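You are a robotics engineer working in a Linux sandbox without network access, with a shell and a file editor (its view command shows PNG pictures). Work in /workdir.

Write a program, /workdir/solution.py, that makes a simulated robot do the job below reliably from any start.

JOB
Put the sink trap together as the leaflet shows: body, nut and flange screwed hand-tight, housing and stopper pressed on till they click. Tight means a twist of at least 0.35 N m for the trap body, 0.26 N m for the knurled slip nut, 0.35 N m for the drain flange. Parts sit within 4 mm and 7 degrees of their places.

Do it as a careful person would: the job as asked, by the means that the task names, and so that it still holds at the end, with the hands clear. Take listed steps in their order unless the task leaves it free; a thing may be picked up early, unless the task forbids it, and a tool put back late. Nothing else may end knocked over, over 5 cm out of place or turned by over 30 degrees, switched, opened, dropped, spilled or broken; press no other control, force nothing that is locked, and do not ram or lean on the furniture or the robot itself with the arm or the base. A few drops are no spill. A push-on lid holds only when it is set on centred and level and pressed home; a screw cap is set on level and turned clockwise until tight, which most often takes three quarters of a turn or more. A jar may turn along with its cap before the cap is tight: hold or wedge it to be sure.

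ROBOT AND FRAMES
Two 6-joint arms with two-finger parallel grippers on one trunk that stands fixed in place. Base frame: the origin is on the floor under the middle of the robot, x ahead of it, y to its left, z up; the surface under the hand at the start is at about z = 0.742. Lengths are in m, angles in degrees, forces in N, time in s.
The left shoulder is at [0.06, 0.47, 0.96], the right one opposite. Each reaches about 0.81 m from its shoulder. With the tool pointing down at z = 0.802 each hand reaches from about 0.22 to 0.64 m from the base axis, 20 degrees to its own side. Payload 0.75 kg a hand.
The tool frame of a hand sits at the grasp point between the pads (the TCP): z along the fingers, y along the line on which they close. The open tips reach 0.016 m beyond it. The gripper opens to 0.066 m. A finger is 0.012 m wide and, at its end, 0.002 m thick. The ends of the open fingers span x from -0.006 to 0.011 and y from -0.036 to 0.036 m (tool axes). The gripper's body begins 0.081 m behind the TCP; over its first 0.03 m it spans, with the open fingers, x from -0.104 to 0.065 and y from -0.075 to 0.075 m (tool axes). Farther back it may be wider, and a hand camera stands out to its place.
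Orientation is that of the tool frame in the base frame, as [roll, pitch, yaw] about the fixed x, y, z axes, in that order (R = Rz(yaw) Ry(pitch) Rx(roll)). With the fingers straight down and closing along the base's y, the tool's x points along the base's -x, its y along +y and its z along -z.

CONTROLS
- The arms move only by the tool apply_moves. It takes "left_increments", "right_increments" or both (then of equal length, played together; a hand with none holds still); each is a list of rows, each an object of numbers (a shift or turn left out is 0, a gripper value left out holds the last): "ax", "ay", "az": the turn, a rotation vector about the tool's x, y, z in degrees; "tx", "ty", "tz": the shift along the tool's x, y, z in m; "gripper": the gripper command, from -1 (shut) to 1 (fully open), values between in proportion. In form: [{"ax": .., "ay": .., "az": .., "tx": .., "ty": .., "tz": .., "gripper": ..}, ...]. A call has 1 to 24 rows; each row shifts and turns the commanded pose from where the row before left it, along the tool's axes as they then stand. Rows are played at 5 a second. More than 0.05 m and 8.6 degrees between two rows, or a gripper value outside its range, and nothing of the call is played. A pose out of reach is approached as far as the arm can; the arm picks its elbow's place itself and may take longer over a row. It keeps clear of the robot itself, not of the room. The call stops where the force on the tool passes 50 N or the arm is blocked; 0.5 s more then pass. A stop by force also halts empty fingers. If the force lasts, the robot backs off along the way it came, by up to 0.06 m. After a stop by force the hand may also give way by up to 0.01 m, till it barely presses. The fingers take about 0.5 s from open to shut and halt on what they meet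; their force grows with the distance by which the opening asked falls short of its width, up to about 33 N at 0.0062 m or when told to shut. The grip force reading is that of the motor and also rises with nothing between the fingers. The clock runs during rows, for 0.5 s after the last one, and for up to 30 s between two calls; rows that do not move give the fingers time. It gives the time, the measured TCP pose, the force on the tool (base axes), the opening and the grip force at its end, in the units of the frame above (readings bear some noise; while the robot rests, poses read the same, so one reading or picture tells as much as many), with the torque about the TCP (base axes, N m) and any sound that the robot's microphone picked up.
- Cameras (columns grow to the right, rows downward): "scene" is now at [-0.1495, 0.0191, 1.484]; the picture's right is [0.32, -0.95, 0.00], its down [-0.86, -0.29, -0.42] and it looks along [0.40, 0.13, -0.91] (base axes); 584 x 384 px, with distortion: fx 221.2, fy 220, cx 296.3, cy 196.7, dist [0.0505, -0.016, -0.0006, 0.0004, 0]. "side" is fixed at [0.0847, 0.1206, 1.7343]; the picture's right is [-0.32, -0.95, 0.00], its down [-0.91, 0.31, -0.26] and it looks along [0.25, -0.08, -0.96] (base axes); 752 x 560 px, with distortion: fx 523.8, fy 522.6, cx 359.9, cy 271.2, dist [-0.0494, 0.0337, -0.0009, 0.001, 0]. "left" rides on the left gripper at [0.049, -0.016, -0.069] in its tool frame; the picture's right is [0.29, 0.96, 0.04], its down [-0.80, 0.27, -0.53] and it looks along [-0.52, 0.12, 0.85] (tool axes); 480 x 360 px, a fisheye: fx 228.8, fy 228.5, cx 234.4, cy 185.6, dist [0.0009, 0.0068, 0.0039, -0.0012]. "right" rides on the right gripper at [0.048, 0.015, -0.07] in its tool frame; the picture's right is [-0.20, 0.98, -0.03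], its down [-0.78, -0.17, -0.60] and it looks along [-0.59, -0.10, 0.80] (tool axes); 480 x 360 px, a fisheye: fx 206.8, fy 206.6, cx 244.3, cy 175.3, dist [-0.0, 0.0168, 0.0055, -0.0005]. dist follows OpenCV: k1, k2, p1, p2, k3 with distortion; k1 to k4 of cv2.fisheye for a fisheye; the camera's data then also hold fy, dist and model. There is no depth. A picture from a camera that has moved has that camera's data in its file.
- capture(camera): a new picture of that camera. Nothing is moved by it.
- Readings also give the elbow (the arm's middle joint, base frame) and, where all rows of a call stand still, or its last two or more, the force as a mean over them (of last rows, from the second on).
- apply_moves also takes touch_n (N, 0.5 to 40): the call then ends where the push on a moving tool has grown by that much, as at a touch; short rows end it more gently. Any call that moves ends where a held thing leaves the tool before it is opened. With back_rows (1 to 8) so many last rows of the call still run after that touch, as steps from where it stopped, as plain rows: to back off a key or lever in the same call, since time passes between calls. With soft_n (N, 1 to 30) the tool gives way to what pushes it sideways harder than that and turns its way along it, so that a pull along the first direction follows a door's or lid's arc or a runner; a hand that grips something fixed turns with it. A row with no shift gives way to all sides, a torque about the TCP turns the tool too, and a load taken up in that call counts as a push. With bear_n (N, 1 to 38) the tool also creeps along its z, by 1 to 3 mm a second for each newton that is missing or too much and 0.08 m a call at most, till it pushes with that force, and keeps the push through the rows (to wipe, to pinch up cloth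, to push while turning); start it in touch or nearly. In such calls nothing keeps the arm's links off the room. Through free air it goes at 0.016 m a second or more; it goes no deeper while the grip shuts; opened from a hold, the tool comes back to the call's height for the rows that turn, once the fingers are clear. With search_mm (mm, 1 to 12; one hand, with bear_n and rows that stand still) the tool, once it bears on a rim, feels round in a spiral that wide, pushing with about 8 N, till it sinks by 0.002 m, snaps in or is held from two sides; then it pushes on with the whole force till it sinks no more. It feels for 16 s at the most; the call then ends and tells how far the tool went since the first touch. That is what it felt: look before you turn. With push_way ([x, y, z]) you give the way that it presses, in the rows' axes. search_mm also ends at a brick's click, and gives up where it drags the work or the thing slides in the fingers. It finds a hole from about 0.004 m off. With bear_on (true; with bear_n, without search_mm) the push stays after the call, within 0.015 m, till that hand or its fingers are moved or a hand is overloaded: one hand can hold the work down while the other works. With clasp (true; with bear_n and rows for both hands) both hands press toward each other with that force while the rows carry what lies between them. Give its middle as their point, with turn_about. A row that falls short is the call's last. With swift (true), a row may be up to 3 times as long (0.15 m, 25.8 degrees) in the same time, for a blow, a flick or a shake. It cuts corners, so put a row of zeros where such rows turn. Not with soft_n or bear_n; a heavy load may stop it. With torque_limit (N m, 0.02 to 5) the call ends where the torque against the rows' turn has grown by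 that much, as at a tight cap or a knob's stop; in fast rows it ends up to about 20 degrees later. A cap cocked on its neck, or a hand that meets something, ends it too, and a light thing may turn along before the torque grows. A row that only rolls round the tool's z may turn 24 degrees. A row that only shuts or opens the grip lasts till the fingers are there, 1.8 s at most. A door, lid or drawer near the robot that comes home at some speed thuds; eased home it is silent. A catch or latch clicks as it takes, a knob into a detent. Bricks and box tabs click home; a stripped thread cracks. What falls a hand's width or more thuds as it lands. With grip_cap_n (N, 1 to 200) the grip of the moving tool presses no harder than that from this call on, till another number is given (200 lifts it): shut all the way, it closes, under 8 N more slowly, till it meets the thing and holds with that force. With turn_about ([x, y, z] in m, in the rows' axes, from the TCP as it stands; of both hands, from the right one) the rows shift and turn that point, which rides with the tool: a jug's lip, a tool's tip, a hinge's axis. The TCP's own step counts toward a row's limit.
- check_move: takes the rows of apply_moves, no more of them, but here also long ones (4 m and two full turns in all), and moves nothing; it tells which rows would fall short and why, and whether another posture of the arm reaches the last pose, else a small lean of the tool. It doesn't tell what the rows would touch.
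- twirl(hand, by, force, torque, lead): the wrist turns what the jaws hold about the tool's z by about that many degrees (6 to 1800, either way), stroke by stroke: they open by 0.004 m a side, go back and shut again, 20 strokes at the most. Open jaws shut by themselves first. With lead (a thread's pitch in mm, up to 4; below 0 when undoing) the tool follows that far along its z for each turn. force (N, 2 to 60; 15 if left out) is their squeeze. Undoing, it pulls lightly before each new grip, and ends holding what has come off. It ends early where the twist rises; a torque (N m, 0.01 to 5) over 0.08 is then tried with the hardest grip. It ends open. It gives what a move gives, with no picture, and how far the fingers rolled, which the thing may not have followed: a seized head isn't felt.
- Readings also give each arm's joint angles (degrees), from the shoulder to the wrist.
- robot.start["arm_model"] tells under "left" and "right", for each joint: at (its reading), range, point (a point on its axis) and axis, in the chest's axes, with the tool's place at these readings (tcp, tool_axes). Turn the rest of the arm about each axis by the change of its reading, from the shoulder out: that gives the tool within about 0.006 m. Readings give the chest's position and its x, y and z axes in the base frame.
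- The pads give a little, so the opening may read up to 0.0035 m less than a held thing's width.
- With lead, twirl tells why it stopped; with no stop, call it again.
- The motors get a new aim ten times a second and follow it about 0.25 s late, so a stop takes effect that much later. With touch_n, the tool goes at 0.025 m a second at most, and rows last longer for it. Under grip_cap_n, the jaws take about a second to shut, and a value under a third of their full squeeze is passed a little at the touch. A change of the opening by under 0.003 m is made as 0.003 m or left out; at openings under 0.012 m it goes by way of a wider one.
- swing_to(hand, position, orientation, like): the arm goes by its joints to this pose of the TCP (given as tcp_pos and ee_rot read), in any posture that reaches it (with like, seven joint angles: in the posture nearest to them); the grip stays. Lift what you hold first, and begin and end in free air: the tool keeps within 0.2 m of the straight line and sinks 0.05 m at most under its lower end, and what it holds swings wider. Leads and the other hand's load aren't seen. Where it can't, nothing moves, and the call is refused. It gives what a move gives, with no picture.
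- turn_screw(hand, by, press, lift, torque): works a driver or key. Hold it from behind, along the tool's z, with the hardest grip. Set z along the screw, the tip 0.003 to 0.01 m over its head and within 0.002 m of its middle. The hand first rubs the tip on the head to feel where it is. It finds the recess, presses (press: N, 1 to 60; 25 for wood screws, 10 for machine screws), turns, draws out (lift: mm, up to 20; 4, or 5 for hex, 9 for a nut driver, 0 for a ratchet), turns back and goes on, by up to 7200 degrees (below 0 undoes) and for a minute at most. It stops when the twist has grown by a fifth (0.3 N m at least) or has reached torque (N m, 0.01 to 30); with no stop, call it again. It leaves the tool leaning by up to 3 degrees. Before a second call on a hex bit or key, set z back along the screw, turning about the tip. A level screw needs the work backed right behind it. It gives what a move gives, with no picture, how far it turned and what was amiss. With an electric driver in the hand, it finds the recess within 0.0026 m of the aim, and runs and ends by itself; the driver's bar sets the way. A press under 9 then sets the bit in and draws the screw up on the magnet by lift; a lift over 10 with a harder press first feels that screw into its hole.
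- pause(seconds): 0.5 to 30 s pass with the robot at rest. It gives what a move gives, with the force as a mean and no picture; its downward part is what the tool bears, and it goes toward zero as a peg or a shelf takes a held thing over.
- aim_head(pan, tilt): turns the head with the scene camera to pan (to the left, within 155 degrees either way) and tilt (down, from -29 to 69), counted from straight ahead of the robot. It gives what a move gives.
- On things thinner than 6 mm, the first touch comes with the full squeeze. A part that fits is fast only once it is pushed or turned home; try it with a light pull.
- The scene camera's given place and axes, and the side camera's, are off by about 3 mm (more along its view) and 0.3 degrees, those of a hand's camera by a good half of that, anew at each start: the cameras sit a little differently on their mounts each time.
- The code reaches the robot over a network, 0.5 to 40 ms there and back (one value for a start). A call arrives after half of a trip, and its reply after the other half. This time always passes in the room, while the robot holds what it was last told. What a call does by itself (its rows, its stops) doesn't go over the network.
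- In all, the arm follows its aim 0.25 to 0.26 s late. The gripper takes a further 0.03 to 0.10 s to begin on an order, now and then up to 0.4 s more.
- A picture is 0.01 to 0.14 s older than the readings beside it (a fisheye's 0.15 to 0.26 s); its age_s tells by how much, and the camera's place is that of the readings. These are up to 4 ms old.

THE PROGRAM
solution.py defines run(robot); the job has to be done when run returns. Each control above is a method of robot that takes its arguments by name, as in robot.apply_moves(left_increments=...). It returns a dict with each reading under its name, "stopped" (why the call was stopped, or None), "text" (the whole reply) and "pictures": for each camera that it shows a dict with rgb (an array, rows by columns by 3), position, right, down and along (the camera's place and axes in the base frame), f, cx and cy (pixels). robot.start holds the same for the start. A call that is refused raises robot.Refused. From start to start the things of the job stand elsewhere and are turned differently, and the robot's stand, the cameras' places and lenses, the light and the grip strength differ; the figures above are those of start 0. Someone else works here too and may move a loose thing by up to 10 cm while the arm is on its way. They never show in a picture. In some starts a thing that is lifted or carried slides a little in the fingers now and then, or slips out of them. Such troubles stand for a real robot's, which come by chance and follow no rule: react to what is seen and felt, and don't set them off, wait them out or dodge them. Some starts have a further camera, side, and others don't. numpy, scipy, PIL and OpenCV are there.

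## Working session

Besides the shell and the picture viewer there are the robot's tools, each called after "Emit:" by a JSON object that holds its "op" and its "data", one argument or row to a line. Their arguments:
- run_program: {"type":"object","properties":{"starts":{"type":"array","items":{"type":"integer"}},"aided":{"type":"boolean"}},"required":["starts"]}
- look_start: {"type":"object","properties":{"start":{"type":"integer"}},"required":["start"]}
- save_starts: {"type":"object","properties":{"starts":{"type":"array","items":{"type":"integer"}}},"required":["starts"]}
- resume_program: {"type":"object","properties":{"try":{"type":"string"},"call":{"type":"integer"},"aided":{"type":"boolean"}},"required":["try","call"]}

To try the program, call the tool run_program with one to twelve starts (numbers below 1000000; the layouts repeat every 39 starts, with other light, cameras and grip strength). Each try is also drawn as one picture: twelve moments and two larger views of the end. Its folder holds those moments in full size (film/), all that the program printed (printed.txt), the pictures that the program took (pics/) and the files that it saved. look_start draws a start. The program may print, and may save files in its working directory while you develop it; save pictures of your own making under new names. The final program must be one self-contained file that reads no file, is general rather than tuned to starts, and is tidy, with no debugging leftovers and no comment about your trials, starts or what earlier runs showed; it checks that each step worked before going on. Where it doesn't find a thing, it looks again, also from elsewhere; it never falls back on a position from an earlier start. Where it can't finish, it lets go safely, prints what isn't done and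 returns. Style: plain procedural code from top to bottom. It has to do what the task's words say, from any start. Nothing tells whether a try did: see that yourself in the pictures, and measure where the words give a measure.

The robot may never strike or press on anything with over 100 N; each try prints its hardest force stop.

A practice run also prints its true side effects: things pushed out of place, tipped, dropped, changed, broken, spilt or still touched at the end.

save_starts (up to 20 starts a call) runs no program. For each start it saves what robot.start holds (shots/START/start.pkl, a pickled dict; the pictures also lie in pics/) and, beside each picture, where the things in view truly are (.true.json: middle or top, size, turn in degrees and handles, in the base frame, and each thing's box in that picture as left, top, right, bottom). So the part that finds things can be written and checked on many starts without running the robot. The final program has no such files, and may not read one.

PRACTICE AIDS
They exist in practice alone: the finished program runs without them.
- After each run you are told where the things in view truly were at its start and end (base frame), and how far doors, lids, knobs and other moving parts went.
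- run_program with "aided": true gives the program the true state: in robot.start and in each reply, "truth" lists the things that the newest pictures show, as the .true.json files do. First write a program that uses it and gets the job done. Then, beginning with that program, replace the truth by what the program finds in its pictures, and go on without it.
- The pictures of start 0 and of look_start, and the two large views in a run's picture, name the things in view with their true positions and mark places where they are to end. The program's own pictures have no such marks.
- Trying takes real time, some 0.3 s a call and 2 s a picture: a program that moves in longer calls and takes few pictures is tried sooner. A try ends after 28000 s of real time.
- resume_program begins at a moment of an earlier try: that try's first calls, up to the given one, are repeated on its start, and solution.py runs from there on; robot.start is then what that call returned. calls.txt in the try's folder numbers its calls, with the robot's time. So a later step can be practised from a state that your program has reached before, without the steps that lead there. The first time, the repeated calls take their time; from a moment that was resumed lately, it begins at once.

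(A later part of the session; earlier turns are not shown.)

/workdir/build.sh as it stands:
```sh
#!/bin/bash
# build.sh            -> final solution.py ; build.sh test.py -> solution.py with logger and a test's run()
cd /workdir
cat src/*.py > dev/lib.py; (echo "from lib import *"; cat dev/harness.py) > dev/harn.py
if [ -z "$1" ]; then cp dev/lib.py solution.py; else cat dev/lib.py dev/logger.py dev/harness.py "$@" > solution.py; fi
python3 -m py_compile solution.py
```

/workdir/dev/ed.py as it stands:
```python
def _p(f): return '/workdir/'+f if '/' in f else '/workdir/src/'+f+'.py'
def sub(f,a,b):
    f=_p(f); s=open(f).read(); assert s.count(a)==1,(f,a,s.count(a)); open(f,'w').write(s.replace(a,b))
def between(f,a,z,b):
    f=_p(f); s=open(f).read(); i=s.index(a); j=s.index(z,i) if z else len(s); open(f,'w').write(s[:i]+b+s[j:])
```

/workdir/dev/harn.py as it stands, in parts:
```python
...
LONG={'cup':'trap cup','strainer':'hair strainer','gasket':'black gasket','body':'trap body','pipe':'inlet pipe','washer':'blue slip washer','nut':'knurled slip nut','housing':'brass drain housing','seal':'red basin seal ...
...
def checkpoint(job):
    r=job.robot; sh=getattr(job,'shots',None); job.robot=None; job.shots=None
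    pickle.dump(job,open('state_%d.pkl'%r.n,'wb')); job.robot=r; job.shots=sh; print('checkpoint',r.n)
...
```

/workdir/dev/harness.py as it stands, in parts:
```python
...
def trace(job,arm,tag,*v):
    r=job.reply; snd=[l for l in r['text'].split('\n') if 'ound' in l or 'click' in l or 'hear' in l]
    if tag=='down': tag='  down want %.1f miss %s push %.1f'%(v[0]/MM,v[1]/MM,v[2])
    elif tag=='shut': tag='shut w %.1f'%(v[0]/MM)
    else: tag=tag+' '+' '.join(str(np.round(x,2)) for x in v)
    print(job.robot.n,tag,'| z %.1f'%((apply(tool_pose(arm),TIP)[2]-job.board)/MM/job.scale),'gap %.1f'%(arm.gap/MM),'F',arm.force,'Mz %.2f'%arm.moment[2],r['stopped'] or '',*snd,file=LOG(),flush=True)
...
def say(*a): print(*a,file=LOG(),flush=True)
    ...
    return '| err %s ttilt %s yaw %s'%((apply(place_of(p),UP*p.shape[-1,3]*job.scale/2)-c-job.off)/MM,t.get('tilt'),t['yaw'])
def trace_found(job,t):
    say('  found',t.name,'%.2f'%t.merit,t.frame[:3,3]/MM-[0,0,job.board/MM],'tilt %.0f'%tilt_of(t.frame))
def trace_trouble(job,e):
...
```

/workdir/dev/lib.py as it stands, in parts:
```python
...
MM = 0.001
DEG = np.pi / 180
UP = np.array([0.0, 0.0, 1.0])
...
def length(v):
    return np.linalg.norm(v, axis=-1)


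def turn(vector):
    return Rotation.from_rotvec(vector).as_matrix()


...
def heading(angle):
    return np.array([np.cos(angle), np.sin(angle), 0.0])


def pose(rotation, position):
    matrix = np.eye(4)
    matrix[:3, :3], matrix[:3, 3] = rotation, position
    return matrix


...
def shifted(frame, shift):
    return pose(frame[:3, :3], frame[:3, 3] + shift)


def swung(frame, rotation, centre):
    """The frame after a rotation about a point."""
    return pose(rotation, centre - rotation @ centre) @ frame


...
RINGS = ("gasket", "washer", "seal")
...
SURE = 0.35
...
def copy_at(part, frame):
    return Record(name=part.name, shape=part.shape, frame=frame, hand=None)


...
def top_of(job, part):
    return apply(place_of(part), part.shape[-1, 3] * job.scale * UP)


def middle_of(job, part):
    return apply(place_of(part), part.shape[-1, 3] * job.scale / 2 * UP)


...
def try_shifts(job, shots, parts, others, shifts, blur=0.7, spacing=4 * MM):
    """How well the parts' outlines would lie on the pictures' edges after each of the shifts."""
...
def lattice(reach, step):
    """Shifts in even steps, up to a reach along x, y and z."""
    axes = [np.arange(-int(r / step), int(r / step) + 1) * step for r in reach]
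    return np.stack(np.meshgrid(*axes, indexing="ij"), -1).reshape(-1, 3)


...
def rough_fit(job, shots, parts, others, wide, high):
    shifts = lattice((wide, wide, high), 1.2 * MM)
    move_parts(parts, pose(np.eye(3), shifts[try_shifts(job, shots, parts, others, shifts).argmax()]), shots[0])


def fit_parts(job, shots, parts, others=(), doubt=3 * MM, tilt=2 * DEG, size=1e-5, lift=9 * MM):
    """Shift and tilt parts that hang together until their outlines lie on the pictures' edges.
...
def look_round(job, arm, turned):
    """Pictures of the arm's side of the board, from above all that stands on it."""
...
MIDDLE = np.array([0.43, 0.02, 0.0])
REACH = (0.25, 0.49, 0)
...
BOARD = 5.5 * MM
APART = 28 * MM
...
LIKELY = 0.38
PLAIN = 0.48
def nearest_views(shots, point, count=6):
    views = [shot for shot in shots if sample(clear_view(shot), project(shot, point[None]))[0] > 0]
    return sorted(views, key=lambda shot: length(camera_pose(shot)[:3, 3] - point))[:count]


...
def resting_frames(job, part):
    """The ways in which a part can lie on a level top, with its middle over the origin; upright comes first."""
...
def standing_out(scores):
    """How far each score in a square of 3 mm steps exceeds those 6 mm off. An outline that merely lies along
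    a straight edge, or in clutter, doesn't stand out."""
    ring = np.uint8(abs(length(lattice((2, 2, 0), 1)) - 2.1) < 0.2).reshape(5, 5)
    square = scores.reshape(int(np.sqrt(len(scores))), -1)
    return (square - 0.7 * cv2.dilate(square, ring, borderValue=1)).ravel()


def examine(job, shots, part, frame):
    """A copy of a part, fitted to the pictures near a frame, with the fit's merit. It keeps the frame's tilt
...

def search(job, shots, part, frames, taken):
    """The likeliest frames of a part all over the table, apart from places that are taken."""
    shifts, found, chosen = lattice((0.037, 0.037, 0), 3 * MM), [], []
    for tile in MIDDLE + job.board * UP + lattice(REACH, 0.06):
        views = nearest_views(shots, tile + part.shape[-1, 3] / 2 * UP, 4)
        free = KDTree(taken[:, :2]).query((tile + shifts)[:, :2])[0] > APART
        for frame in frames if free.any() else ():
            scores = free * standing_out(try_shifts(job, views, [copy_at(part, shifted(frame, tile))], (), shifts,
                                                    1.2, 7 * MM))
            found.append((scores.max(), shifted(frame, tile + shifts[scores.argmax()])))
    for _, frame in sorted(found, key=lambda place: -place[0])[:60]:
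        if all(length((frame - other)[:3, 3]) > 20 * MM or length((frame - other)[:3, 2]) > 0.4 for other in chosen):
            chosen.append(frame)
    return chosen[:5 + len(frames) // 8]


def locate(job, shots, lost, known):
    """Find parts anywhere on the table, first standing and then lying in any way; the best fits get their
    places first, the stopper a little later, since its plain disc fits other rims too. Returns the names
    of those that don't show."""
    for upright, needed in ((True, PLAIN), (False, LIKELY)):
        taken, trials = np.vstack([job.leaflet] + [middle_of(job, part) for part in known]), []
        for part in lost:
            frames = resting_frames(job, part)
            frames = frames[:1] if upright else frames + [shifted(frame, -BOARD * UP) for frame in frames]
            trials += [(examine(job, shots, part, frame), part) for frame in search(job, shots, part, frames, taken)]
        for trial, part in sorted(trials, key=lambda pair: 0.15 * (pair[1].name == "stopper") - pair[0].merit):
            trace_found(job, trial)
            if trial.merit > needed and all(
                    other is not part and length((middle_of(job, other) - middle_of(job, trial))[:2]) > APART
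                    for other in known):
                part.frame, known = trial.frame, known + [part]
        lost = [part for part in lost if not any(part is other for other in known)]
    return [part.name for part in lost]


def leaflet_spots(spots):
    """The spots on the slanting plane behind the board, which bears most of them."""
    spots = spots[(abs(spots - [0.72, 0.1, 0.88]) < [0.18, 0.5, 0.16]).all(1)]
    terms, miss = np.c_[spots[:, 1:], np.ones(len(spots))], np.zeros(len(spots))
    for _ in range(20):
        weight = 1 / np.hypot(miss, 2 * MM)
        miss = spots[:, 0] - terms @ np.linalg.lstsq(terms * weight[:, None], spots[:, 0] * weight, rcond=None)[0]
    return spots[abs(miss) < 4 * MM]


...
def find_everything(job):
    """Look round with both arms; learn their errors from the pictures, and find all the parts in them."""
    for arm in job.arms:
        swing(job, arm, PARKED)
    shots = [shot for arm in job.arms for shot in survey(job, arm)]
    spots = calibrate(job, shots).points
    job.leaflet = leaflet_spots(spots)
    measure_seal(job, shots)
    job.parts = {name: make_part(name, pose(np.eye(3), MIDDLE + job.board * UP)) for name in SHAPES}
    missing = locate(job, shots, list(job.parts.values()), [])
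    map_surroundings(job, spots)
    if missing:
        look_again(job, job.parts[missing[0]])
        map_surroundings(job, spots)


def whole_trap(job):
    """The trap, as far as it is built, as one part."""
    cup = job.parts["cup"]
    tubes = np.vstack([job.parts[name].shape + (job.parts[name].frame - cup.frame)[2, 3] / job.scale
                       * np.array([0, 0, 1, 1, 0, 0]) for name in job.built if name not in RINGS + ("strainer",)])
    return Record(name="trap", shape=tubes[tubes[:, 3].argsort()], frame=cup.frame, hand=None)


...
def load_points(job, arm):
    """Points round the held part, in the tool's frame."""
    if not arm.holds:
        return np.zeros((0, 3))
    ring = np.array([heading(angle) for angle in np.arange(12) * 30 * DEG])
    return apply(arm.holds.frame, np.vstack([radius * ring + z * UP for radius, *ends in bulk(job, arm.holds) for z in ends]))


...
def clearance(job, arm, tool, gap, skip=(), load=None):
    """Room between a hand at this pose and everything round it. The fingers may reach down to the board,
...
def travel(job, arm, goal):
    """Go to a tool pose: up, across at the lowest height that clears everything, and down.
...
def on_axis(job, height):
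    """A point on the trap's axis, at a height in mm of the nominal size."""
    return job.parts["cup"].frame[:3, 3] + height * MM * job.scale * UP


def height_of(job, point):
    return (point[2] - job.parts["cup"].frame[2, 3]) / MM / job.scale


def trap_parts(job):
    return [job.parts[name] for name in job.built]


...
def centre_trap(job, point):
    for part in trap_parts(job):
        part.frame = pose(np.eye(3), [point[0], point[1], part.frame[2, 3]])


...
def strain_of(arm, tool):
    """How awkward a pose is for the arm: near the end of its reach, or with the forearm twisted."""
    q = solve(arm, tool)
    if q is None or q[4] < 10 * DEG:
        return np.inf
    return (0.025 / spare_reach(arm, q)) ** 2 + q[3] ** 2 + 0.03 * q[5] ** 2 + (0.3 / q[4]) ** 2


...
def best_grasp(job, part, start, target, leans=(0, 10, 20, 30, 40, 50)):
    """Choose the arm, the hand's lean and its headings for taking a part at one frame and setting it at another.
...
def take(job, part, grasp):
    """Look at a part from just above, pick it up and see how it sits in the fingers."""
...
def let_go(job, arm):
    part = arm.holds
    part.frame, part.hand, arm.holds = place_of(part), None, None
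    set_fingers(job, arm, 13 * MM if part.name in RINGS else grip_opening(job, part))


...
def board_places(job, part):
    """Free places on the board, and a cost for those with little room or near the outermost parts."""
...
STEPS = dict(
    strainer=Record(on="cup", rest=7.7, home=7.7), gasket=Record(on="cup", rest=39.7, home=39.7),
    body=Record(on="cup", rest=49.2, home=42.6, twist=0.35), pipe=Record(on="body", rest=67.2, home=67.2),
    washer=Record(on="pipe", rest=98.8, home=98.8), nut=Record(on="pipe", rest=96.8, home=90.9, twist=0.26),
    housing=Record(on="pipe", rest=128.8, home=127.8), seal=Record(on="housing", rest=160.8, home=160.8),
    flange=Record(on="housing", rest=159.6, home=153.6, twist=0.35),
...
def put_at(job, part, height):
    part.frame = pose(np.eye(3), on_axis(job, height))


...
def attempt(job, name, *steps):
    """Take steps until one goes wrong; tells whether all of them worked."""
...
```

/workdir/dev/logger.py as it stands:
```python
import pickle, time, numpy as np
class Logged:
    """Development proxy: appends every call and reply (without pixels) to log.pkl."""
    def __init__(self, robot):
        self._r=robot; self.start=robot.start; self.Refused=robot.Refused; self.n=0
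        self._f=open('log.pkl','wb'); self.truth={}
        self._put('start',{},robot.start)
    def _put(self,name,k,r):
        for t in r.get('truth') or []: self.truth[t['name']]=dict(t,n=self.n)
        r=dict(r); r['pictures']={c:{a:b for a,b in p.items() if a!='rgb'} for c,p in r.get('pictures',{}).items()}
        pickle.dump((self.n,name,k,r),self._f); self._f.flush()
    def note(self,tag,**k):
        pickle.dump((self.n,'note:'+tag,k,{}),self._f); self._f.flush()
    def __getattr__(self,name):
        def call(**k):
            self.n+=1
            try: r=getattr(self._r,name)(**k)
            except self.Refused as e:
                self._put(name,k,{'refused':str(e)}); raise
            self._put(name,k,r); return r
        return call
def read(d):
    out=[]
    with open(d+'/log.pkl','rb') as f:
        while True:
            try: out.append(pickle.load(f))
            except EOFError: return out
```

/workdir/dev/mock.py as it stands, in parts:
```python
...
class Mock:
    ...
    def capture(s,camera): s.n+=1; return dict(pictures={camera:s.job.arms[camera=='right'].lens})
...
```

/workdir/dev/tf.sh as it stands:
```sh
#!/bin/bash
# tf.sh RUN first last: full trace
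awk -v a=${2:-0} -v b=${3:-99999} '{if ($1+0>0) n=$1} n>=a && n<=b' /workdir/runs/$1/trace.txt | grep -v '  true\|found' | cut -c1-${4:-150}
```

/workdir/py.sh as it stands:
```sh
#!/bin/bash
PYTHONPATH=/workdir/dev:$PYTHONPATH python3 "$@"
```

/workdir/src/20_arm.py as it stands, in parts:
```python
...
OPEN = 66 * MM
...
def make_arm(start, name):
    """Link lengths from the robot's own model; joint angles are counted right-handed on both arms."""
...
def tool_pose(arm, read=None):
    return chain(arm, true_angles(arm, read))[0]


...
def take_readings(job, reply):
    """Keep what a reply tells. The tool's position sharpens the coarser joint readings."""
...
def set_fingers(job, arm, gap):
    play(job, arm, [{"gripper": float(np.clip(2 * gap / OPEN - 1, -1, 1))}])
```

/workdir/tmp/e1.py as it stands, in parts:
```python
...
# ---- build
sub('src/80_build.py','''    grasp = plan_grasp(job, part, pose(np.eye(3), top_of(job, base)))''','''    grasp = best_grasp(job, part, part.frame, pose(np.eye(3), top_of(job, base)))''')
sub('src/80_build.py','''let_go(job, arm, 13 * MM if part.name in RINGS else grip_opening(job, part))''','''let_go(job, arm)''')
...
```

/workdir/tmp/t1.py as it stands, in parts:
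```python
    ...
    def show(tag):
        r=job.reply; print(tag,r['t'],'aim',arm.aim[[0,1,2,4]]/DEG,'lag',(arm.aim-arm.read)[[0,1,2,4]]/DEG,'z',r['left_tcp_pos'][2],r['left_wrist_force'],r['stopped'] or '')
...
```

```bash
cd /workdir && cat > tmp/e.py <<'EOF'
import sys; sys.path.insert(0,'/workdir/dev')
from ed import *
between('55_find','def whole_trap(job):',None,'''def still_there(job, shots, part):
    trial = examine(job, shots, part, part.frame)
    trace_found(job, trial)
    if trial.merit > PLAIN:
        part.frame = trial.frame
    return trial.merit > PLAIN


def as_one(job, parts):
    """Parts that stand in one another, the cup first, as one part."""
    tubes = np.vstack([part.shape + (part.frame - parts[0].frame)[2, 3] / job.scale * np.array([0, 0, 1, 1, 0, 0])
                       for part in parts if part.name not in RINGS + ("strainer",)])
    return Record(name="trap", shape=tubes[tubes[:, 3].argsort()], frame=parts[0].frame, hand=None)


def on_top(job, part, height):
    return copy_at(part, pose(np.eye(3), on_axis(job, height)))


def find_trap(job, shots, top, lost):
    """Find the trap, with or without a further part on top, where it stood or else anywhere on the table."""
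    traps = [as_one(job, trap_parts(job) + more) for more in ([], [top])]
    trials = [examine(job, shots, trap, trap.frame) for trap in traps]
    if max(trial.merit for trial in trials) < PLAIN:
        trials += [examine(job, shots, trap, frame) for trap in traps
                   for frame in search(job, shots, trap, [np.eye(4)], lost + job.built)]
    best = max(trials, key=lambda trial: trial.merit)
    trace_found(job, *trials)
    if best.merit > LIKELY:
        centre_trap(job, best.frame[:3, 3])
    return best.merit > LIKELY


def shows_on_trap(job, shots, top):
    """Whether a part shows on the trap. A ring can't be told from the shoulder that it lies on."""
    views = nearest_views(shots, top_of(job, top))
    rough_fit(job, views, [top], trap_parts(job), 3 * MM, 4 * MM)
    score = fit_parts(job, views, [top], trap_parts(job), doubt=1.5 * MM, lift=1 * MM)
    trace(job, job.worker, "shows on trap", score, (top.frame[:3, 3] - on_axis(job, 0)) / MM)
    return top.name not in RINGS and score > SURE


def look_again(job, part):
    """Look over the whole board for what has moved or fallen, and from elsewhere if the trap or the part whose
    turn it is doesn't show. That part may have come off the trap, or have dropped into its place on it."""
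    shots = []
    height = height_of(job, part.frame[:3, 3]) if part.name in job.built else STEPS[part.name].rest
    job.built = [name for name in job.built if name != part.name]
    for turned in (0, 60):
        shots += [shot for arm in job.arms for shot in look_round(job, arm, turned)]
        lost = [name for name in SHAPES if name not in job.built and not still_there(job, shots, job.parts[name])]
        if job.built and not find_trap(job, shots, on_top(job, part, height), lost):
            continue
        on_trap = job.built and part.name in lost and shows_on_trap(job, shots, on_top(job, part, height))
        missing = locate(job, shots, [name for name in lost if name != part.name or not on_trap])
        if on_trap or job.built and turned and part.name in missing:
            put_at(job, part, height)
            job.built.append(part.name)
        if part.name in job.built or part.name not in missing:
            return
    raise RuntimeError("the pictures don't show the %s" % ("trap standing" if job.built else part.name))
''')
between('55_find','def search(','    for _, frame in sorted(found','''def search(job, shots, part, frames, lost):
    """The likeliest frames of a part all over the table, apart from the places of parts that aren't lost."""
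    shifts, found, chosen = lattice((0.037, 0.037, 0), 3 * MM), [], []
    taken = [middle_of(job, job.parts[name]) for name in SHAPES if name not in lost]
    taken = KDTree(np.vstack([job.leaflet] + taken)[:, :2])
    for tile in MIDDLE + job.board * UP + lattice(REACH, 0.06):
        views = nearest_views(shots, tile + part.shape[-1, 3] / 2 * UP, 4)
        free = taken.query((tile + shifts)[:, :2])[0] > APART
        for frame in frames if free.any() else ():
            scores = free * standing_out(try_shifts(job, views, [copy_at(part, shifted(frame, tile))], (), shifts,
                                                    1.2, 7 * MM))
            found.append((scores.max(), shifted(frame, tile + shifts[scores.argmax()])))
''')
between('55_find','def locate(','def leaflet_spots','''def locate(job, shots, lost):
    """Find lost parts anywhere on the table, first standing and then lying in any way; the best fits get their
    places first, the stopper a little later, since its plain disc fits other rims too. Returns the names
    of those that don't show."""
    for upright, needed in ((True, PLAIN), (False, LIKELY)):
        trials = []
        for part in map(job.parts.get, lost):
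            frames = resting_frames(job, part)
            frames = frames[:1] if upright else frames + [shifted(frame, -BOARD * UP) for frame in frames]
            trials += [examine(job, shots, part, frame) for frame in search(job, shots, part, frames, lost)]
        for trial in sorted(trials, key=lambda each: 0.15 * (each.name == "stopper") - each.merit):
            trace_found(job, trial)
            if trial.name in lost and trial.merit > needed and all(
                    length((middle_of(job, job.parts[name]) - middle_of(job, trial))[:2]) > APART
                    for name in SHAPES if name not in lost):
                job.parts[trial.name].frame = trial.frame
                lost = [name for name in lost if name != trial.name]
    return lost


''')
sub('55_find','locate(job, shots, list(job.parts.values()), [])','locate(job, shots, list(SHAPES))')
sub('80_build','''    strainer=Record(on="cup", rest=7.7''','''    cup=Record(on=None, rest=0.0, home=0.0),
    strainer=Record(on="cup", rest=7.7''')
sub('dev/harness.py','''def trace_found(job,t):
    say(''','''def trace_found(job,*ts):
  for t in ts:
    say(''')
EOF
./py.sh tmp/e.py; ./build.sh tmp/t0.py; grep -n TROUBLE runs/044_start*/trace.txt | cut -c1-190
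```

```text
runs/044_start1/trace.txt:58:92 TROUBLE the cup doesn't show where it was ['add_part', 'move_cup', 'take']
runs/044_start15/trace.txt:1185:1474 TROUBLE the right arm was stopped: out of reach ['add_part', 'stand_up', 'take', 'line_up', 'straight', 'follow', 'drive', 'play']
runs/044_start15/trace.txt:1201:1525 TROUBLE the right arm was stopped: out of reach ['add_part', 'stand_up', 'take', 'line_up', 'straight', 'follow', 'drive', 'play']
runs/044_start15/trace.txt:1217:1576 TROUBLE the right arm was stopped: out of reach ['add_part', 'stand_up', 'take', 'line_up', 'straight', 'follow', 'drive', 'play']
runs/044_start15/trace.txt:1233:1627 TROUBLE the right arm was stopped: out of reach ['add_part', 'stand_up', 'take', 'line_up', 'straight', 'follow', 'drive', 'play']
runs/044_start2/trace.txt:151:198 TROUBLE the left arm was stopped: stopped in row 6 (left hand): the held thing left the tool; the commanded pose is now the measured one ['add_part', 'set_o
runs/044_start2/trace.txt:185:263 TROUBLE the fingers didn't shut on the gasket ['add_part', 'set_on', 'take', 'shut_on']
runs/044_start4/trace.txt:149:199 TROUBLE the fingers didn't shut on the gasket ['add_part', 'set_on', 'take', 'shut_on']
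runs/044_start4/trace.txt:464:620 TROUBLE the gasket isn't felt in its seat ['add_part', 'seat_ring']
runs/044_start4/trace.txt:873:1162 TROUBLE the fingers didn't shut on the washer ['add_part', 'set_on', 'take', 'shut_on']
runs/044_start6/trace.txt:210:270 TROUBLE the body doesn't show where it was ['add_part', 'set_on', 'take']
runs/044_start6/trace.txt:754:965 TROUBLE the cup doesn't show where it was ['add_part', 'screw', 'tighten_in_air', 'hold', 'check_trap']
runs/044_start6/trace.txt:807:1063 TROUBLE the cup doesn't show where it was ['add_part', 'screw', 'tighten_in_air', 'hold', 'check_trap']
runs/044_start6/trace.txt:857:1158 TROUBLE the cup doesn't show where it was ['add_part', 'screw', 'tighten_in_air', 'hold', 'check_trap']
runs/044_start6/trace.txt:908:1254 TROUBLE the cup doesn't show where it was ['add_part', 'screw', 'tighten_in_air', 'hold', 'check_trap']
runs/044_start7/trace.txt:444:552 TROUBLE the gasket isn't felt in its seat ['add_part', 'seat_ring']
runs/044_start7/trace.txt:773:977 TROUBLE the gasket isn't felt in its seat ['add_part', 'seat_ring']
runs/044_start7/trace.txt:1102:1403 TROUBLE the gasket isn't felt in its seat ['add_part', 'seat_ring']
runs/044_start7/trace.txt:1409:1799 TROUBLE the gasket isn't felt in its seat ['add_part', 'seat_ring']
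runs/044_start8/trace.txt:239:303 TROUBLE the right arm was stopped: stopped in row 7 (right hand): the held thing left the tool; the commanded pose is now the measured one ['add_part', 'set
runs/044_start8/trace.txt:357:387 TROUBLE no picture shows the body or the trap ['look_again']
runs/044_start8/trace.txt:475:469 TROUBLE no picture shows the body or the trap ['look_again']
runs/044_start8/trace.txt:593:551 TROUBLE no picture shows the body or the trap ['look_again']
runs/044_start9/trace.txt:249:328 TROUBLE the body doesn't show where it was ['add_part', 'screw', 'look_down', 'check_trap']
runs/044_start9/trace.txt:291:373 TROUBLE the trap doesn't stand upright ['look_again']
runs/044_start9/trace.txt:333:417 TROUBLE the trap doesn't stand upright ['look_again']
runs/044_start9/trace.txt:375:461 TROUBLE the trap doesn't stand upright ['look_again']
```

```bash
cd /workdir && cat > tmp/t2.py <<'EOF'
def drop(job,part,rng):
    grasp=best_grasp(job,part,part.frame,part.frame); take(job,part,grasp); arm=grasp.arm
    places,cost=board_places(job,part); cost+=(length(places-middle_of(job,part))/.1)**2
    for k in np.argsort(cost)[:400:8]:
        T=tool_pose(arm); c=middle_of(job,part)
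        T=swung(T,turn(heading(rng.uniform(0,6.28))*rng.uniform(45,85)*DEG),c); T=shifted(T,places[k]+rng.uniform(55,90)*MM*UP-c)
        if strain_of(arm,T)<6 and clearance(job,arm,T,arm.gap,load=load_points(job,arm))>5*MM: break
    travel(job,arm,T); let_go(job,arm); set_fingers(job,arm,OPEN); take_readings(job,job.robot.pause(seconds=2))
def test(robot):
    job=Record(robot=robot,arms=[make_arm(robot.start,name) for name in ("left","right")],heard="",built=[]); take_readings(job,robot.start)
    find_everything(job); rng=np.random.default_rng(int(abs(job.arms[0].read).sum()*1e6)+SEED); job.worker=job.arms[0]
    for name in rng.permutation(NAMES)[:COUNT]:
        part=job.parts[name]
        if not attempt(job,name,[drop,part,rng]): attempt(job,name,[stand_back],[look_again,part],[stand_up,part],[drop,part,rng])
        attempt(job,name,[stand_back]); robot.capture(camera='scene'); t=robot.truth[LONG[name]]; print('DROPPED',name,np.round(t['centre'],3),t.get('tilt'),end=' '); checkpoint(job)
        ok=any(attempt(job,name,[stand_back],[look_again,part],[stand_up,part]) for _ in range(2))
        robot.capture(camera='scene'); t=robot.truth[LONG[name]]; print('  ->',ok,np.round(t['centre'],3),t.get('tilt'),robot.n)
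def run(robot): test(Logged(robot))
NAMES=['cup','strainer','body','pipe','nut','housing','flange','stopper']; COUNT=4; SEED=0
EOF
./build.sh tmp/t2.py
```

```text
(no output)
```

Emit:
{"op": "run_program", "data": {
  "starts": [0,3,5,10,11,12],
  "aided": true
}}

```text
start 0: the program ran to its end; ended at 893 s after 579 calls; force stops 0; side effects: none; picture: runs/049_start0/film.png
truly, at the start (base frame, m): trap cup middle [0.411, -0.026, 0.771], turned -52.0 degrees; hair strainer middle [0.386, 0.045, 0.773], turned 58.0 degrees; black gasket middle [0.302, 0.276, 0.756], turned 116.0 degrees; inlet pipe middle [0.368, 0.24, 0.782], turned 89.0 degrees; blue slip washer middle [0.308, 0.193, 0.758], turned -88.0 degrees; red basin seal middle [0.308, 0.115, 0.758], turned 96.0 degrees; trap body middle [0.524, 0.009, 0.773], turned -30.0 degrees; knurled slip nut middle [0.409, -0.14, 0.756], turned -90.0 degrees; brass drain housing middle [0.543, -0.103, 0.763], turned -96.0 degrees; drain flange middle [0.318, -0.085, 0.757], turned 48.0 degrees; pop-up stopper middle [0.338, -0.29, 0.76], turned 163.0 degrees; plumbing board middle [0.38, -0.004, 0.748], turned -88.0 degrees
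truly, at the end (base frame, m): trap cup middle [0.412, -0.026, 0.771], turned -52.0 degrees; hair strainer middle [0.386, 0.045, 0.773], turned 58.0 degrees; black gasket middle [0.302, 0.276, 0.756], turned 116.0 degrees; inlet pipe middle [0.4, 0.151, 0.782], turned 20.0 degrees; blue slip washer middle [0.308, 0.193, 0.758], turned -88.0 degrees; red basin seal middle [0.308, 0.115, 0.758], turned 96.0 degrees; trap body middle [0.524, 0.009, 0.773], turned -30.0 degrees; knurled slip nut middle [0.372, -0.18, 0.756], turned -142.0 degrees; brass drain housing middle [0.543, -0.103, 0.763], turned -96.0 degrees; drain flange middle [0.36, -0.056, 0.757], turned -17.0 degrees; pop-up stopper middle [0.339, -0.247, 0.76], turned 166.0 degrees; plumbing board middle [0.38, -0.004, 0.748], turned -88.0 degrees; coral towel middle [0.593, -0.519, 0.763], its own corners [[0.548, -0.408, 0.748], [0.514, -0.517, 0.748], [0.499, -0.637, 0.749], [0.581, -0.426, 0.784]], 29% lying open; sink trap leaflet middle [0.721, 0.064, 0.874], turned -86.0 degrees
off [-0.82  0.70  0.37] worst 1.5 scale 0.933 checkpoint 88
DROPPED nut [ 0.37 -0.18  0.76] 0 checkpoint 125
  -> True [ 0.37 -0.18  0.76] 0 168
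DROPPED flange [ 0.36 -0.06  0.76] 0 checkpoint 201
  -> True [ 0.36 -0.06  0.76] 0 244
DROPPED pipe [ 0.44  0.15  0.76] 90 checkpoint 283
  -> True [ 0.40  0.15  0.78] 0 506
DROPPED stopper [ 0.34 -0.25  0.76] 0 checkpoint 536
  -> True [ 0.34 -0.25  0.76] 0 579

start 3: the program ran to its end; ended at 890 s after 564 calls; force stops 0; side effects: none; picture: runs/049_start3/film.png
truly, at the start (base frame, m): trap cup middle [0.469, 0.057, 0.768], turned 173.0 degrees; hair strainer middle [0.421, -0.045, 0.77], turned -40.0 degrees; black gasket middle [0.376, 0.32, 0.753], turned -92.0 degrees; inlet pipe middle [0.556, 0.24, 0.779], turned 4.0 degrees; blue slip washer middle [0.373, 0.232, 0.754], turned 101.0 degrees; red basin seal middle [0.38, 0.151, 0.754], turned -94.0 degrees; trap body middle [0.533, -0.061, 0.77], turned -4.0 degrees; knurled slip nut middle [0.577, 0.015, 0.752], turned 119.0 degrees; brass drain housing middle [0.316, 0.072, 0.762], turned 29.0 degrees; drain flange middle [0.285, -0.064, 0.747], turned 36.0 degrees; pop-up stopper middle [0.445, -0.314, 0.75], turned 37.0 degrees; plumbing board middle [0.443, 0.036, 0.744], turned -90.0 degrees
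truly, at the end (base frame, m): trap cup middle [0.469, 0.057, 0.768], turned 173.0 degrees; hair strainer middle [0.421, -0.045, 0.77], turned -40.0 degrees; black gasket middle [0.376, 0.32, 0.753], turned -92.0 degrees; inlet pipe middle [0.389, 0.032, 0.779], turned -167.0 degrees; blue slip washer middle [0.373, 0.232, 0.754], turned 101.0 degrees; red basin seal middle [0.38, 0.151, 0.754], turned -94.0 degrees; trap body middle [0.53, -0.026, 0.77], turned -4.0 degrees; knurled slip nut middle [0.578, 0.016, 0.752], turned 118.0 degrees; brass drain housing middle [0.318, -0.019, 0.762], turned -11.0 degrees; drain flange middle [0.411, 0.069, 0.753], turned 68.0 degrees; pop-up stopper middle [0.445, -0.314, 0.75], turned 37.0 degrees; plumbing board middle [0.443, 0.036, 0.744], turned -90.0 degrees; coral towel middle [0.633, -0.498, 0.759], its own corners [[0.593, -0.385, 0.743], [0.554, -0.493, 0.744], [0.535, -0.612, 0.745], [0.624, -0.404, 0.78]], 29% lying open; sink trap leaflet middle [0.771, 0.011, 0.87], turned -90.0 degrees
off [-0.48  3.57  3.79] worst 3.9 scale 0.946 checkpoint 88
DROPPED body [ 0.53 -0.03  0.77] 0 checkpoint 121
  -> True [ 0.53 -0.03  0.77] 0 164
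DROPPED pipe [ 0.47  0.21  0.76] 90 checkpoint 203
  -> True [ 0.39  0.03  0.78] 0 326
flange: a pose is out of the right arm's reach
   at call 345
DROPPED flange [ 0.41  0.07  0.75] 0 checkpoint 439
  -> True [ 0.41  0.07  0.75] 0 482
DROPPED housing [ 0.32 -0.02  0.76] 180 checkpoint 521
  -> True [ 0.32 -0.02  0.76] 180 564

start 5: the program ran to its end; ended at 1101 s after 688 calls; force stops 0; side effects: none; picture: runs/049_start5/film.png
truly, at the start (base frame, m): trap cup middle [0.473, -0.094, 0.761], turned -72.0 degrees; hair strainer middle [0.36, -0.013, 0.763], turned -67.0 degrees; black gasket middle [0.399, 0.25, 0.745], turned -99.0 degrees; inlet pipe middle [0.563, 0.1, 0.772], turned 41.0 degrees; blue slip washer middle [0.389, 0.167, 0.746], turned -112.0 degrees; red basin seal middle [0.386, 0.094, 0.747], turned 92.0 degrees; trap body middle [0.46, -0.261, 0.763], turned 32.0 degrees; knurled slip nut middle [0.265, -0.219, 0.743], turned -146.0 degrees; brass drain housing middle [0.54, -0.257, 0.755], turned 100.0 degrees; drain flange middle [0.334, -0.208, 0.746], turned -24.0 degrees; pop-up stopper middle [0.483, -0.393, 0.743], turned 84.0 degrees; plumbing board middle [0.435, -0.032, 0.737], turned -96.0 degrees; sink trap leaflet middle [0.747, -0.153, 0.863], turned -105.0 degrees; coral towel middle [0.564, -0.584, 0.752], its own corners [[0.536, -0.468, 0.736], [0.486, -0.571, 0.737], [0.453, -0.687, 0.738], [0.565, -0.49, 0.773]], 29% lying open
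truly, at the end (base frame, m): trap cup middle [0.473, -0.094, 0.761], turned -72.0 degrees; hair strainer middle [0.36, -0.012, 0.763], turned -67.0 degrees; black gasket middle [0.399, 0.25, 0.745], turned -99.0 degrees; inlet pipe middle [0.533, 0.072, 0.751], turned 31.0 degrees; blue slip washer middle [0.389, 0.167, 0.746], turned -112.0 degrees; red basin seal middle [0.386, 0.094, 0.747], turned 92.0 degrees; trap body middle [0.382, -0.097, 0.763], turned 138.0 degrees; knurled slip nut middle [0.265, -0.219, 0.743], turned -146.0 degrees; brass drain housing middle [0.54, -0.257, 0.755], turned 100.0 degrees; drain flange middle [0.328, -0.153, 0.746], turned -84.0 degrees; pop-up stopper middle [0.434, -0.21, 0.749], turned 85.0 degrees; plumbing board middle [0.435, -0.032, 0.737], turned -96.0 degrees; sink trap leaflet middle [0.747, -0.153, 0.863], turned -105.0 degrees; coral towel middle [0.564, -0.584, 0.752], its own corners [[0.536, -0.468, 0.736], [0.486, -0.571, 0.737], [0.453, -0.687, 0.738], [0.565, -0.49, 0.773]], 29% lying open
off [ 2.57 -1.84  0.33] worst 1.9 scale 0.966 checkpoint 88
DROPPED pipe [ 0.51  0.06  0.75] 90 checkpoint 143
pipe: the fingers didn't get round the pipe
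   at call 210
pipe: the fingers didn't get round the pipe
   at call 289
  -> False [ 0.53  0.07  0.75] 90 291
DROPPED stopper [ 0.43 -0.21  0.75] 3 checkpoint 327
  -> True [ 0.43 -0.21  0.75] 3 370
DROPPED flange [ 0.33 -0.15  0.75] 0 checkpoint 401
  -> True [ 0.33 -0.15  0.75] 0 444
DROPPED body [ 0.38 -0.10  0.76] 90 checkpoint 487
  -> True [ 0.38 -0.10  0.76] 0 688

start 10: the program ran to its end; ended at 1916 s after 1115 calls; force stops 0; side effects: none; picture: runs/049_start10/film.png
truly, at the start (base frame, m): trap cup middle [0.48, 0.218, 0.771], turned -33.0 degrees; hair strainer middle [0.563, 0.342, 0.773], turned 159.0 degrees; black gasket middle [0.397, 0.423, 0.753], turned 89.0 degrees; inlet pipe middle [0.366, 0.148, 0.783], turned 126.0 degrees; blue slip washer middle [0.39, 0.335, 0.755], turned 71.0 degrees; red basin seal middle [0.407, 0.248, 0.756], turned 93.0 degrees; trap body middle [0.531, 0.045, 0.773], turned -31.0 degrees; knurled slip nut middle [0.323, -0.039, 0.753], turned -92.0 degrees; brass drain housing middle [0.593, 0.162, 0.764], turned -59.0 degrees; drain flange middle [0.609, -0.092, 0.755], turned -86.0 degrees; pop-up stopper middle [0.35, -0.127, 0.758], turned -105.0 degrees; plumbing board middle [0.467, 0.14, 0.745], turned -89.0 degrees
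truly, at the end (base frame, m): trap cup middle [0.48, 0.218, 0.771], turned -33.0 degrees; hair strainer middle [0.38, 0.043, 0.757], turned -146.0 degrees; black gasket middle [0.397, 0.423, 0.753], turned 89.0 degrees; inlet pipe middle [0.366, 0.148, 0.783], turned 126.0 degrees; blue slip washer middle [0.39, 0.335, 0.755], turned 71.0 degrees; red basin seal middle [0.407, 0.249, 0.756], turned 93.0 degrees; trap body middle [0.531, 0.044, 0.773], turned -30.0 degrees; knurled slip nut middle [0.372, -0.056, 0.753], turned -89.0 degrees; brass drain housing middle [0.57, 0.113, 0.764], turned -98.0 degrees; drain flange middle [0.53, -0.062, 0.755], turned -144.0 degrees; pop-up stopper middle [0.35, -0.127, 0.758], turned -105.0 degrees; coral towel middle [0.661, -0.393, 0.76], its own corners [[0.619, -0.28, 0.744], [0.582, -0.388, 0.745], [0.563, -0.508, 0.746], [0.651, -0.299, 0.781]], 29% lying open; plumbing board middle [0.467, 0.14, 0.745], turned -89.0 degrees
off [-7.00 -0.50 -3.25] worst 3.2 scale 1.048 checkpoint 88
DROPPED strainer [ 0.52  0.28  0.76] 104 checkpoint 122
strainer: the strainer can't be stood up
   at call 494
strainer: the strainer can't be stood up
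   at call 877
  -> False [ 0.38  0.04  0.76] 104 879
DROPPED flange [ 0.53 -0.06  0.76] 0 checkpoint 912
  -> True [ 0.53 -0.06  0.76] 0 955
DROPPED housing [ 0.57  0.11  0.76] 0 checkpoint 996
  -> True [ 0.57  0.11  0.76] 0 1039
DROPPED nut [ 0.37 -0.06  0.75] 0 checkpoint 1072
  -> True [ 0.37 -0.06  0.75] 0 1115

start 11: the program ran to its end; ended at 887 s after 552 calls; force stops 0; side effects: none; picture: runs/049_start11/film.png
truly, at the start (base frame, m): trap cup middle [0.524, 0.068, 0.764], turned -4.0 degrees; hair strainer middle [0.502, -0.01, 0.766], turned 120.0 degrees; black gasket middle [0.391, 0.282, 0.749], turned 88.0 degrees; inlet pipe middle [0.558, 0.205, 0.774], turned -48.0 degrees; blue slip washer middle [0.385, 0.197, 0.75], turned 99.0 degrees; red basin seal middle [0.37, 0.118, 0.751], turned 82.0 degrees; trap body middle [0.53, -0.247, 0.766], turned -38.0 degrees; knurled slip nut middle [0.418, -0.157, 0.748], turned -98.0 degrees; brass drain housing middle [0.315, -0.191, 0.758], turned -52.0 degrees; drain flange middle [0.281, -0.107, 0.749], turned 173.0 degrees; pop-up stopper middle [0.472, -0.318, 0.752], turned -4.0 degrees; plumbing board middle [0.429, -0.007, 0.74], turned -96.0 degrees; sink trap leaflet middle [0.744, -0.015, 0.866], turned -101.0 degrees
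truly, at the end (base frame, m): trap cup middle [0.524, 0.068, 0.764], turned -4.0 degrees; hair strainer middle [0.502, -0.01, 0.766], turned 120.0 degrees; black gasket middle [0.391, 0.282, 0.749], turned 88.0 degrees; inlet pipe middle [0.368, 0.003, 0.774], turned -147.0 degrees; blue slip washer middle [0.385, 0.197, 0.75], turned 99.0 degrees; red basin seal middle [0.37, 0.118, 0.751], turned 82.0 degrees; trap body middle [0.501, -0.252, 0.766], turned -22.0 degrees; knurled slip nut middle [0.418, -0.157, 0.748], turned -98.0 degrees; brass drain housing middle [0.315, -0.191, 0.758], turned -52.0 degrees; drain flange middle [0.308, -0.067, 0.749], turned -150.0 degrees; pop-up stopper middle [0.4, -0.25, 0.752], turned 111.0 degrees; plumbing board middle [0.429, -0.007, 0.74], turned -96.0 degrees; sink trap leaflet middle [0.744, -0.015, 0.866], turned -101.0 degrees; coral towel middle [0.556, -0.56, 0.755], its own corners [[0.528, -0.443, 0.739], [0.478, -0.546, 0.74], [0.444, -0.662, 0.741], [0.557, -0.466, 0.776]], 29% lying open
off [ 3.15  0.10  0.29] worst 2.5 scale 0.933 checkpoint 88
DROPPED stopper [ 0.40 -0.26  0.76] 52 checkpoint 120
  -> True [ 0.40 -0.25  0.75] 0 242
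DROPPED pipe [ 0.51  0.22  0.75] 90 checkpoint 280
  -> True [ 0.37  0.00  0.77] 0 402
DROPPED body [ 0.50 -0.25  0.77] 0 checkpoint 433
  -> True [ 0.50 -0.25  0.77] 0 477
DROPPED flange [ 0.31 -0.07  0.75] 0 checkpoint 508
  -> True [ 0.31 -0.07  0.75] 0 552

start 12: the program ran to its end; ended at 1189 s after 733 calls; force stops 0; side effects: trap board is still touched; picture: runs/049_start12/film.png
truly, at the start (base frame, m): trap cup middle [0.463, -0.059, 0.771], turned 96.0 degrees; hair strainer middle [0.611, 0.069, 0.773], turned 6.0 degrees; black gasket middle [0.469, 0.254, 0.755], turned -88.0 degrees; inlet pipe middle [0.616, 0.018, 0.782], turned -67.0 degrees; blue slip washer middle [0.47, 0.17, 0.757], turned 90.0 degrees; red basin seal middle [0.454, 0.086, 0.757], turned -92.0 degrees; trap body middle [0.614, -0.137, 0.773], turned 12.0 degrees; knurled slip nut middle [0.39, -0.076, 0.755], turned 68.0 degrees; brass drain housing middle [0.385, -0.199, 0.765], turned -145.0 degrees; drain flange middle [0.489, -0.142, 0.756], turned -159.0 degrees; pop-up stopper middle [0.561, -0.299, 0.759], turned 79.0 degrees; plumbing board middle [0.515, -0.035, 0.747], turned -96.0 degrees
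truly, at the end (base frame, m): trap cup middle [0.463, -0.059, 0.771], turned 96.0 degrees; hair strainer middle [0.411, 0.005, 0.759], turned 94.0 degrees; black gasket middle [0.469, 0.254, 0.755], turned -88.0 degrees; inlet pipe middle [0.617, 0.018, 0.782], turned -67.0 degrees; blue slip washer middle [0.471, 0.17, 0.757], turned 90.0 degrees; red basin seal middle [0.455, 0.085, 0.757], turned -92.0 degrees; trap body middle [0.614, -0.137, 0.773], turned 12.0 degrees; knurled slip nut middle [0.39, -0.076, 0.755], turned 68.0 degrees; brass drain housing middle [0.575, -0.075, 0.765], turned 66.0 degrees; drain flange middle [0.445, -0.141, 0.756], turned -161.0 degrees; pop-up stopper middle [0.471, -0.233, 0.759], turned 154.0 degrees; plumbing board middle [0.515, -0.035, 0.747], turned -96.0 degrees; coral towel middle [0.651, -0.585, 0.762], its own corners [[0.621, -0.469, 0.747], [0.572, -0.573, 0.747], [0.541, -0.689, 0.748], [0.651, -0.491, 0.783]], 29% lying open
off [ 5.39  2.32 -3.46] worst 2.9 scale 0.937 checkpoint 88
DROPPED flange [ 0.51 -0.20  0.76] 45 checkpoint 120
  -> True [ 0.44 -0.14  0.76] 0 240
DROPPED stopper [ 0.56 -0.24  0.76] 52 checkpoint 271
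  -> True [ 0.47 -0.23  0.76] 0 393
DROPPED housing [ 0.57 -0.07  0.77] 180 checkpoint 428
  -> True [ 0.57 -0.07  0.77] 180 471
DROPPED strainer [ 0.54  0.17  0.76] 104 checkpoint 508
strainer: the fingers didn't get round the strainer
   at call 659
strainer: the fingers didn't get round the strainer
   at call 731
  -> False [ 0.41  0.01  0.76] 104 733
```

```bash
cd /workdir; dev/tf.sh 049_start5 143 212 | grep -v "found" | cut -c1-170; echo; dev/tf.sh 049_start10 122 330 | grep -v " down \|found [^s]\|found s[et][ao]" | cut -c1-170
```

```text
185 ===== take pipe right 90.0 337.04 149.26 8.57 | z 141.9 gap 66.0 F [ 4.03  2.75 -0.79] Mz -0.02 
189 fit pipe x1  score 0.56 moved [ 0.65 -2.31 -2.48] tilt [ 20.64 -53.42] z 11.4 | err [ 1.54 -1.20 -2.57] ttilt 90 yaw 22.0
192   down want 2.0 miss [  0.43   2.10  11.95] push 2.0 | z 44.1 gap 44.9 F [ 0.00  0.60  3.20] Mz -0.07 
193   down want 2.0 miss [  0.41   2.04  11.81] push 3.8 | z 44.0 gap 44.4 F [ 0.30  2.00  7.40] Mz -0.04 
196   down want 2.0 miss [ 0.09 -1.43  7.53] push 0.5 | z 39.6 gap 45.1 F [-3.20 -4.20  1.10] Mz 0.07 
197   down want 2.0 miss [ 0.29 -0.32  6.26] push 0.6 | z 38.2 gap 45.1 F [-3.30 -5.10  2.50] Mz 0.05 
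198   down want 2.0 miss [-0.58  1.27  2.84] push 0.0 | z 34.7 gap 45.1 F [-3.60 -5.20  1.40] Mz 0.06 
199   down want 2.0 miss [-0.00  1.61  3.17] push 2.3 | z 35.0 gap 45.1 F [-0.70 -1.50  1.20] Mz -0.11 
200   down want 2.0 miss [ 0.80  0.31  0.51] push 0.8 | z 32.3 gap 45.1 F [-1.90 -2.10  1.90] Mz -0.10 
201   down want 2.0 miss [  1.42   0.85  23.92] push 2.5 | z 32.8 gap 45.1 F [ 0.30  1.10  2.00] Mz -0.07 
202   down want 2.0 miss [ 0.68 -0.02 19.13] push 0.0 | z 27.8 gap 45.1 F [-1.40 -2.50  2.40] Mz -0.04 
203   down want 2.0 miss [ 0.30 -0.94 16.16] push 0.0 | z 24.8 gap 45.1 F [-2.80 -3.40  2.60] Mz -0.05 
204   down want 2.9 miss [ 0.07 -1.18 12.33] push 0.0 | z 20.8 gap 45.1 F [-2.60 -4.20  3.00] Mz -0.07 
205   down want 4.4 miss [ 0.65 -0.85  9.96] push 1.0 | z 18.3 gap 45.1 F [-3.20 -4.40  2.70] Mz -0.08 
206   down want 4.0 miss [ 1.36  0.53  9.74] push 4.8 | z 18.1 gap 44.9 F [-2.60 -3.50  5.00] Mz -0.05 
207   down want 2.0 miss [ 2.05  1.29  9.89] push 6.9 | z 18.3 gap 44.9 F [-0.60 -1.20  3.50] Mz -0.07 
208   down want 2.0 miss [  2.64   2.24  10.04] push 9.1 | z 18.4 gap 44.5 F [-2.80 -3.70  5.10] Mz -0.01 
209   down want 2.0 miss [ 2.92  3.05  9.87] push 10.9 | z 18.3 gap 44.5 F [-3.10 -4.50  6.50] Mz -0.06 
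210   down want 2.0 miss [ 3.61  4.09  9.71] push 12.8 | z 18.1 gap 44.4 F [-3.00 -4.00  7.80] Mz -0.08 
210 TROUBLE the fingers didn't get round the pipe ['stand_up', 'take']

165 ===== take strainer left 120.0 264.89 205.2 14.04 | z 309.4 gap 66.0 F [ 2.42 -0.05 -0.09] Mz 0.03 
171 fit strainer x1  score 0.52 moved [ 0.09 -0.69 -0.89] tilt [-12.57 -54.07] z 16.9 | err [ 0.11 -1.02 -1.58] ttilt 104 yaw 172.0
193 shut w 13.4 | z 0.9 gap 12.2 F [-4.29  1.57  8.47] Mz -0.03 
195 fit strainer x1 held score 0.29 moved [-1.09  0.14  0.96] tilt [-12.58 -53.87] z 41.8 | err [ 0.78 -0.67 -0.89] ttilt 105 yaw 172.0
195 fit strainer x1 held score 0.34 moved [-1.21 -0.14  2.08] tilt [-12.35 -53.50] z 42.8 | err [ 0.77 -0.77 -0.50] ttilt 105 yaw 172.0
197 fit strainer x1 held score 0.33 moved [ 0.02 -0.06  1.03] tilt [-49.76 -28.37] z 47.2 | err [ 0.51 -3.14 -0.29] ttilt 90 yaw 119.0
197 fit strainer x1 held score 0.38 moved [ 0.03 -0.13  1.14] tilt [-49.86 -28.17] z 47.3 | err [ 0.47 -3.11 -0.45] ttilt 90 yaw 119.0
248 ===== take strainer left 90.0 219.74 -53.38 6.03 | z 310.6 gap 66.0 F [ 0.34 -0.42 -1.56] Mz 0.00 
254 fit strainer x1  score 0.62 moved [-0.15 -1.49 -1.32] tilt [-47.09 -29.17] z 18.9 | err [ 0.31 -1.42  0.34] ttilt 104 yaw 127.0
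277 shut w 13.4 | z 2.2 gap 12.1 F [-2.46  2.62  8.78] Mz 0.05 
279 fit strainer x1 held score 0.48 moved [ 0.41 -0.35  0.57] tilt [-47.09 -29.34] z 44.1 | err [ 0.87 -2.04  0.86] ttilt 104 yaw 127.0
279 fit strainer x1 held score 0.50 moved [ 0.50 -0.07  1.02] tilt [-46.39 -29.97] z 44.5 | err [ 1.32 -2.08  0.82] ttilt 104 yaw 127.0
281 fit strainer x1 held score 0.54 moved [-0.06 -0.05  0.11] tilt [ 28.24 -49.85] z 51.1 | err [ 1.69 -1.53  0.50] ttilt 89 yaw -151.0
281 fit strainer x1 held score 0.54 moved [ 0.04 -0.07 -0.02] tilt [ 28.08 -49.94] z 50.9 | err [ 1.71 -1.60  0.50] ttilt 89 yaw -151.0
```

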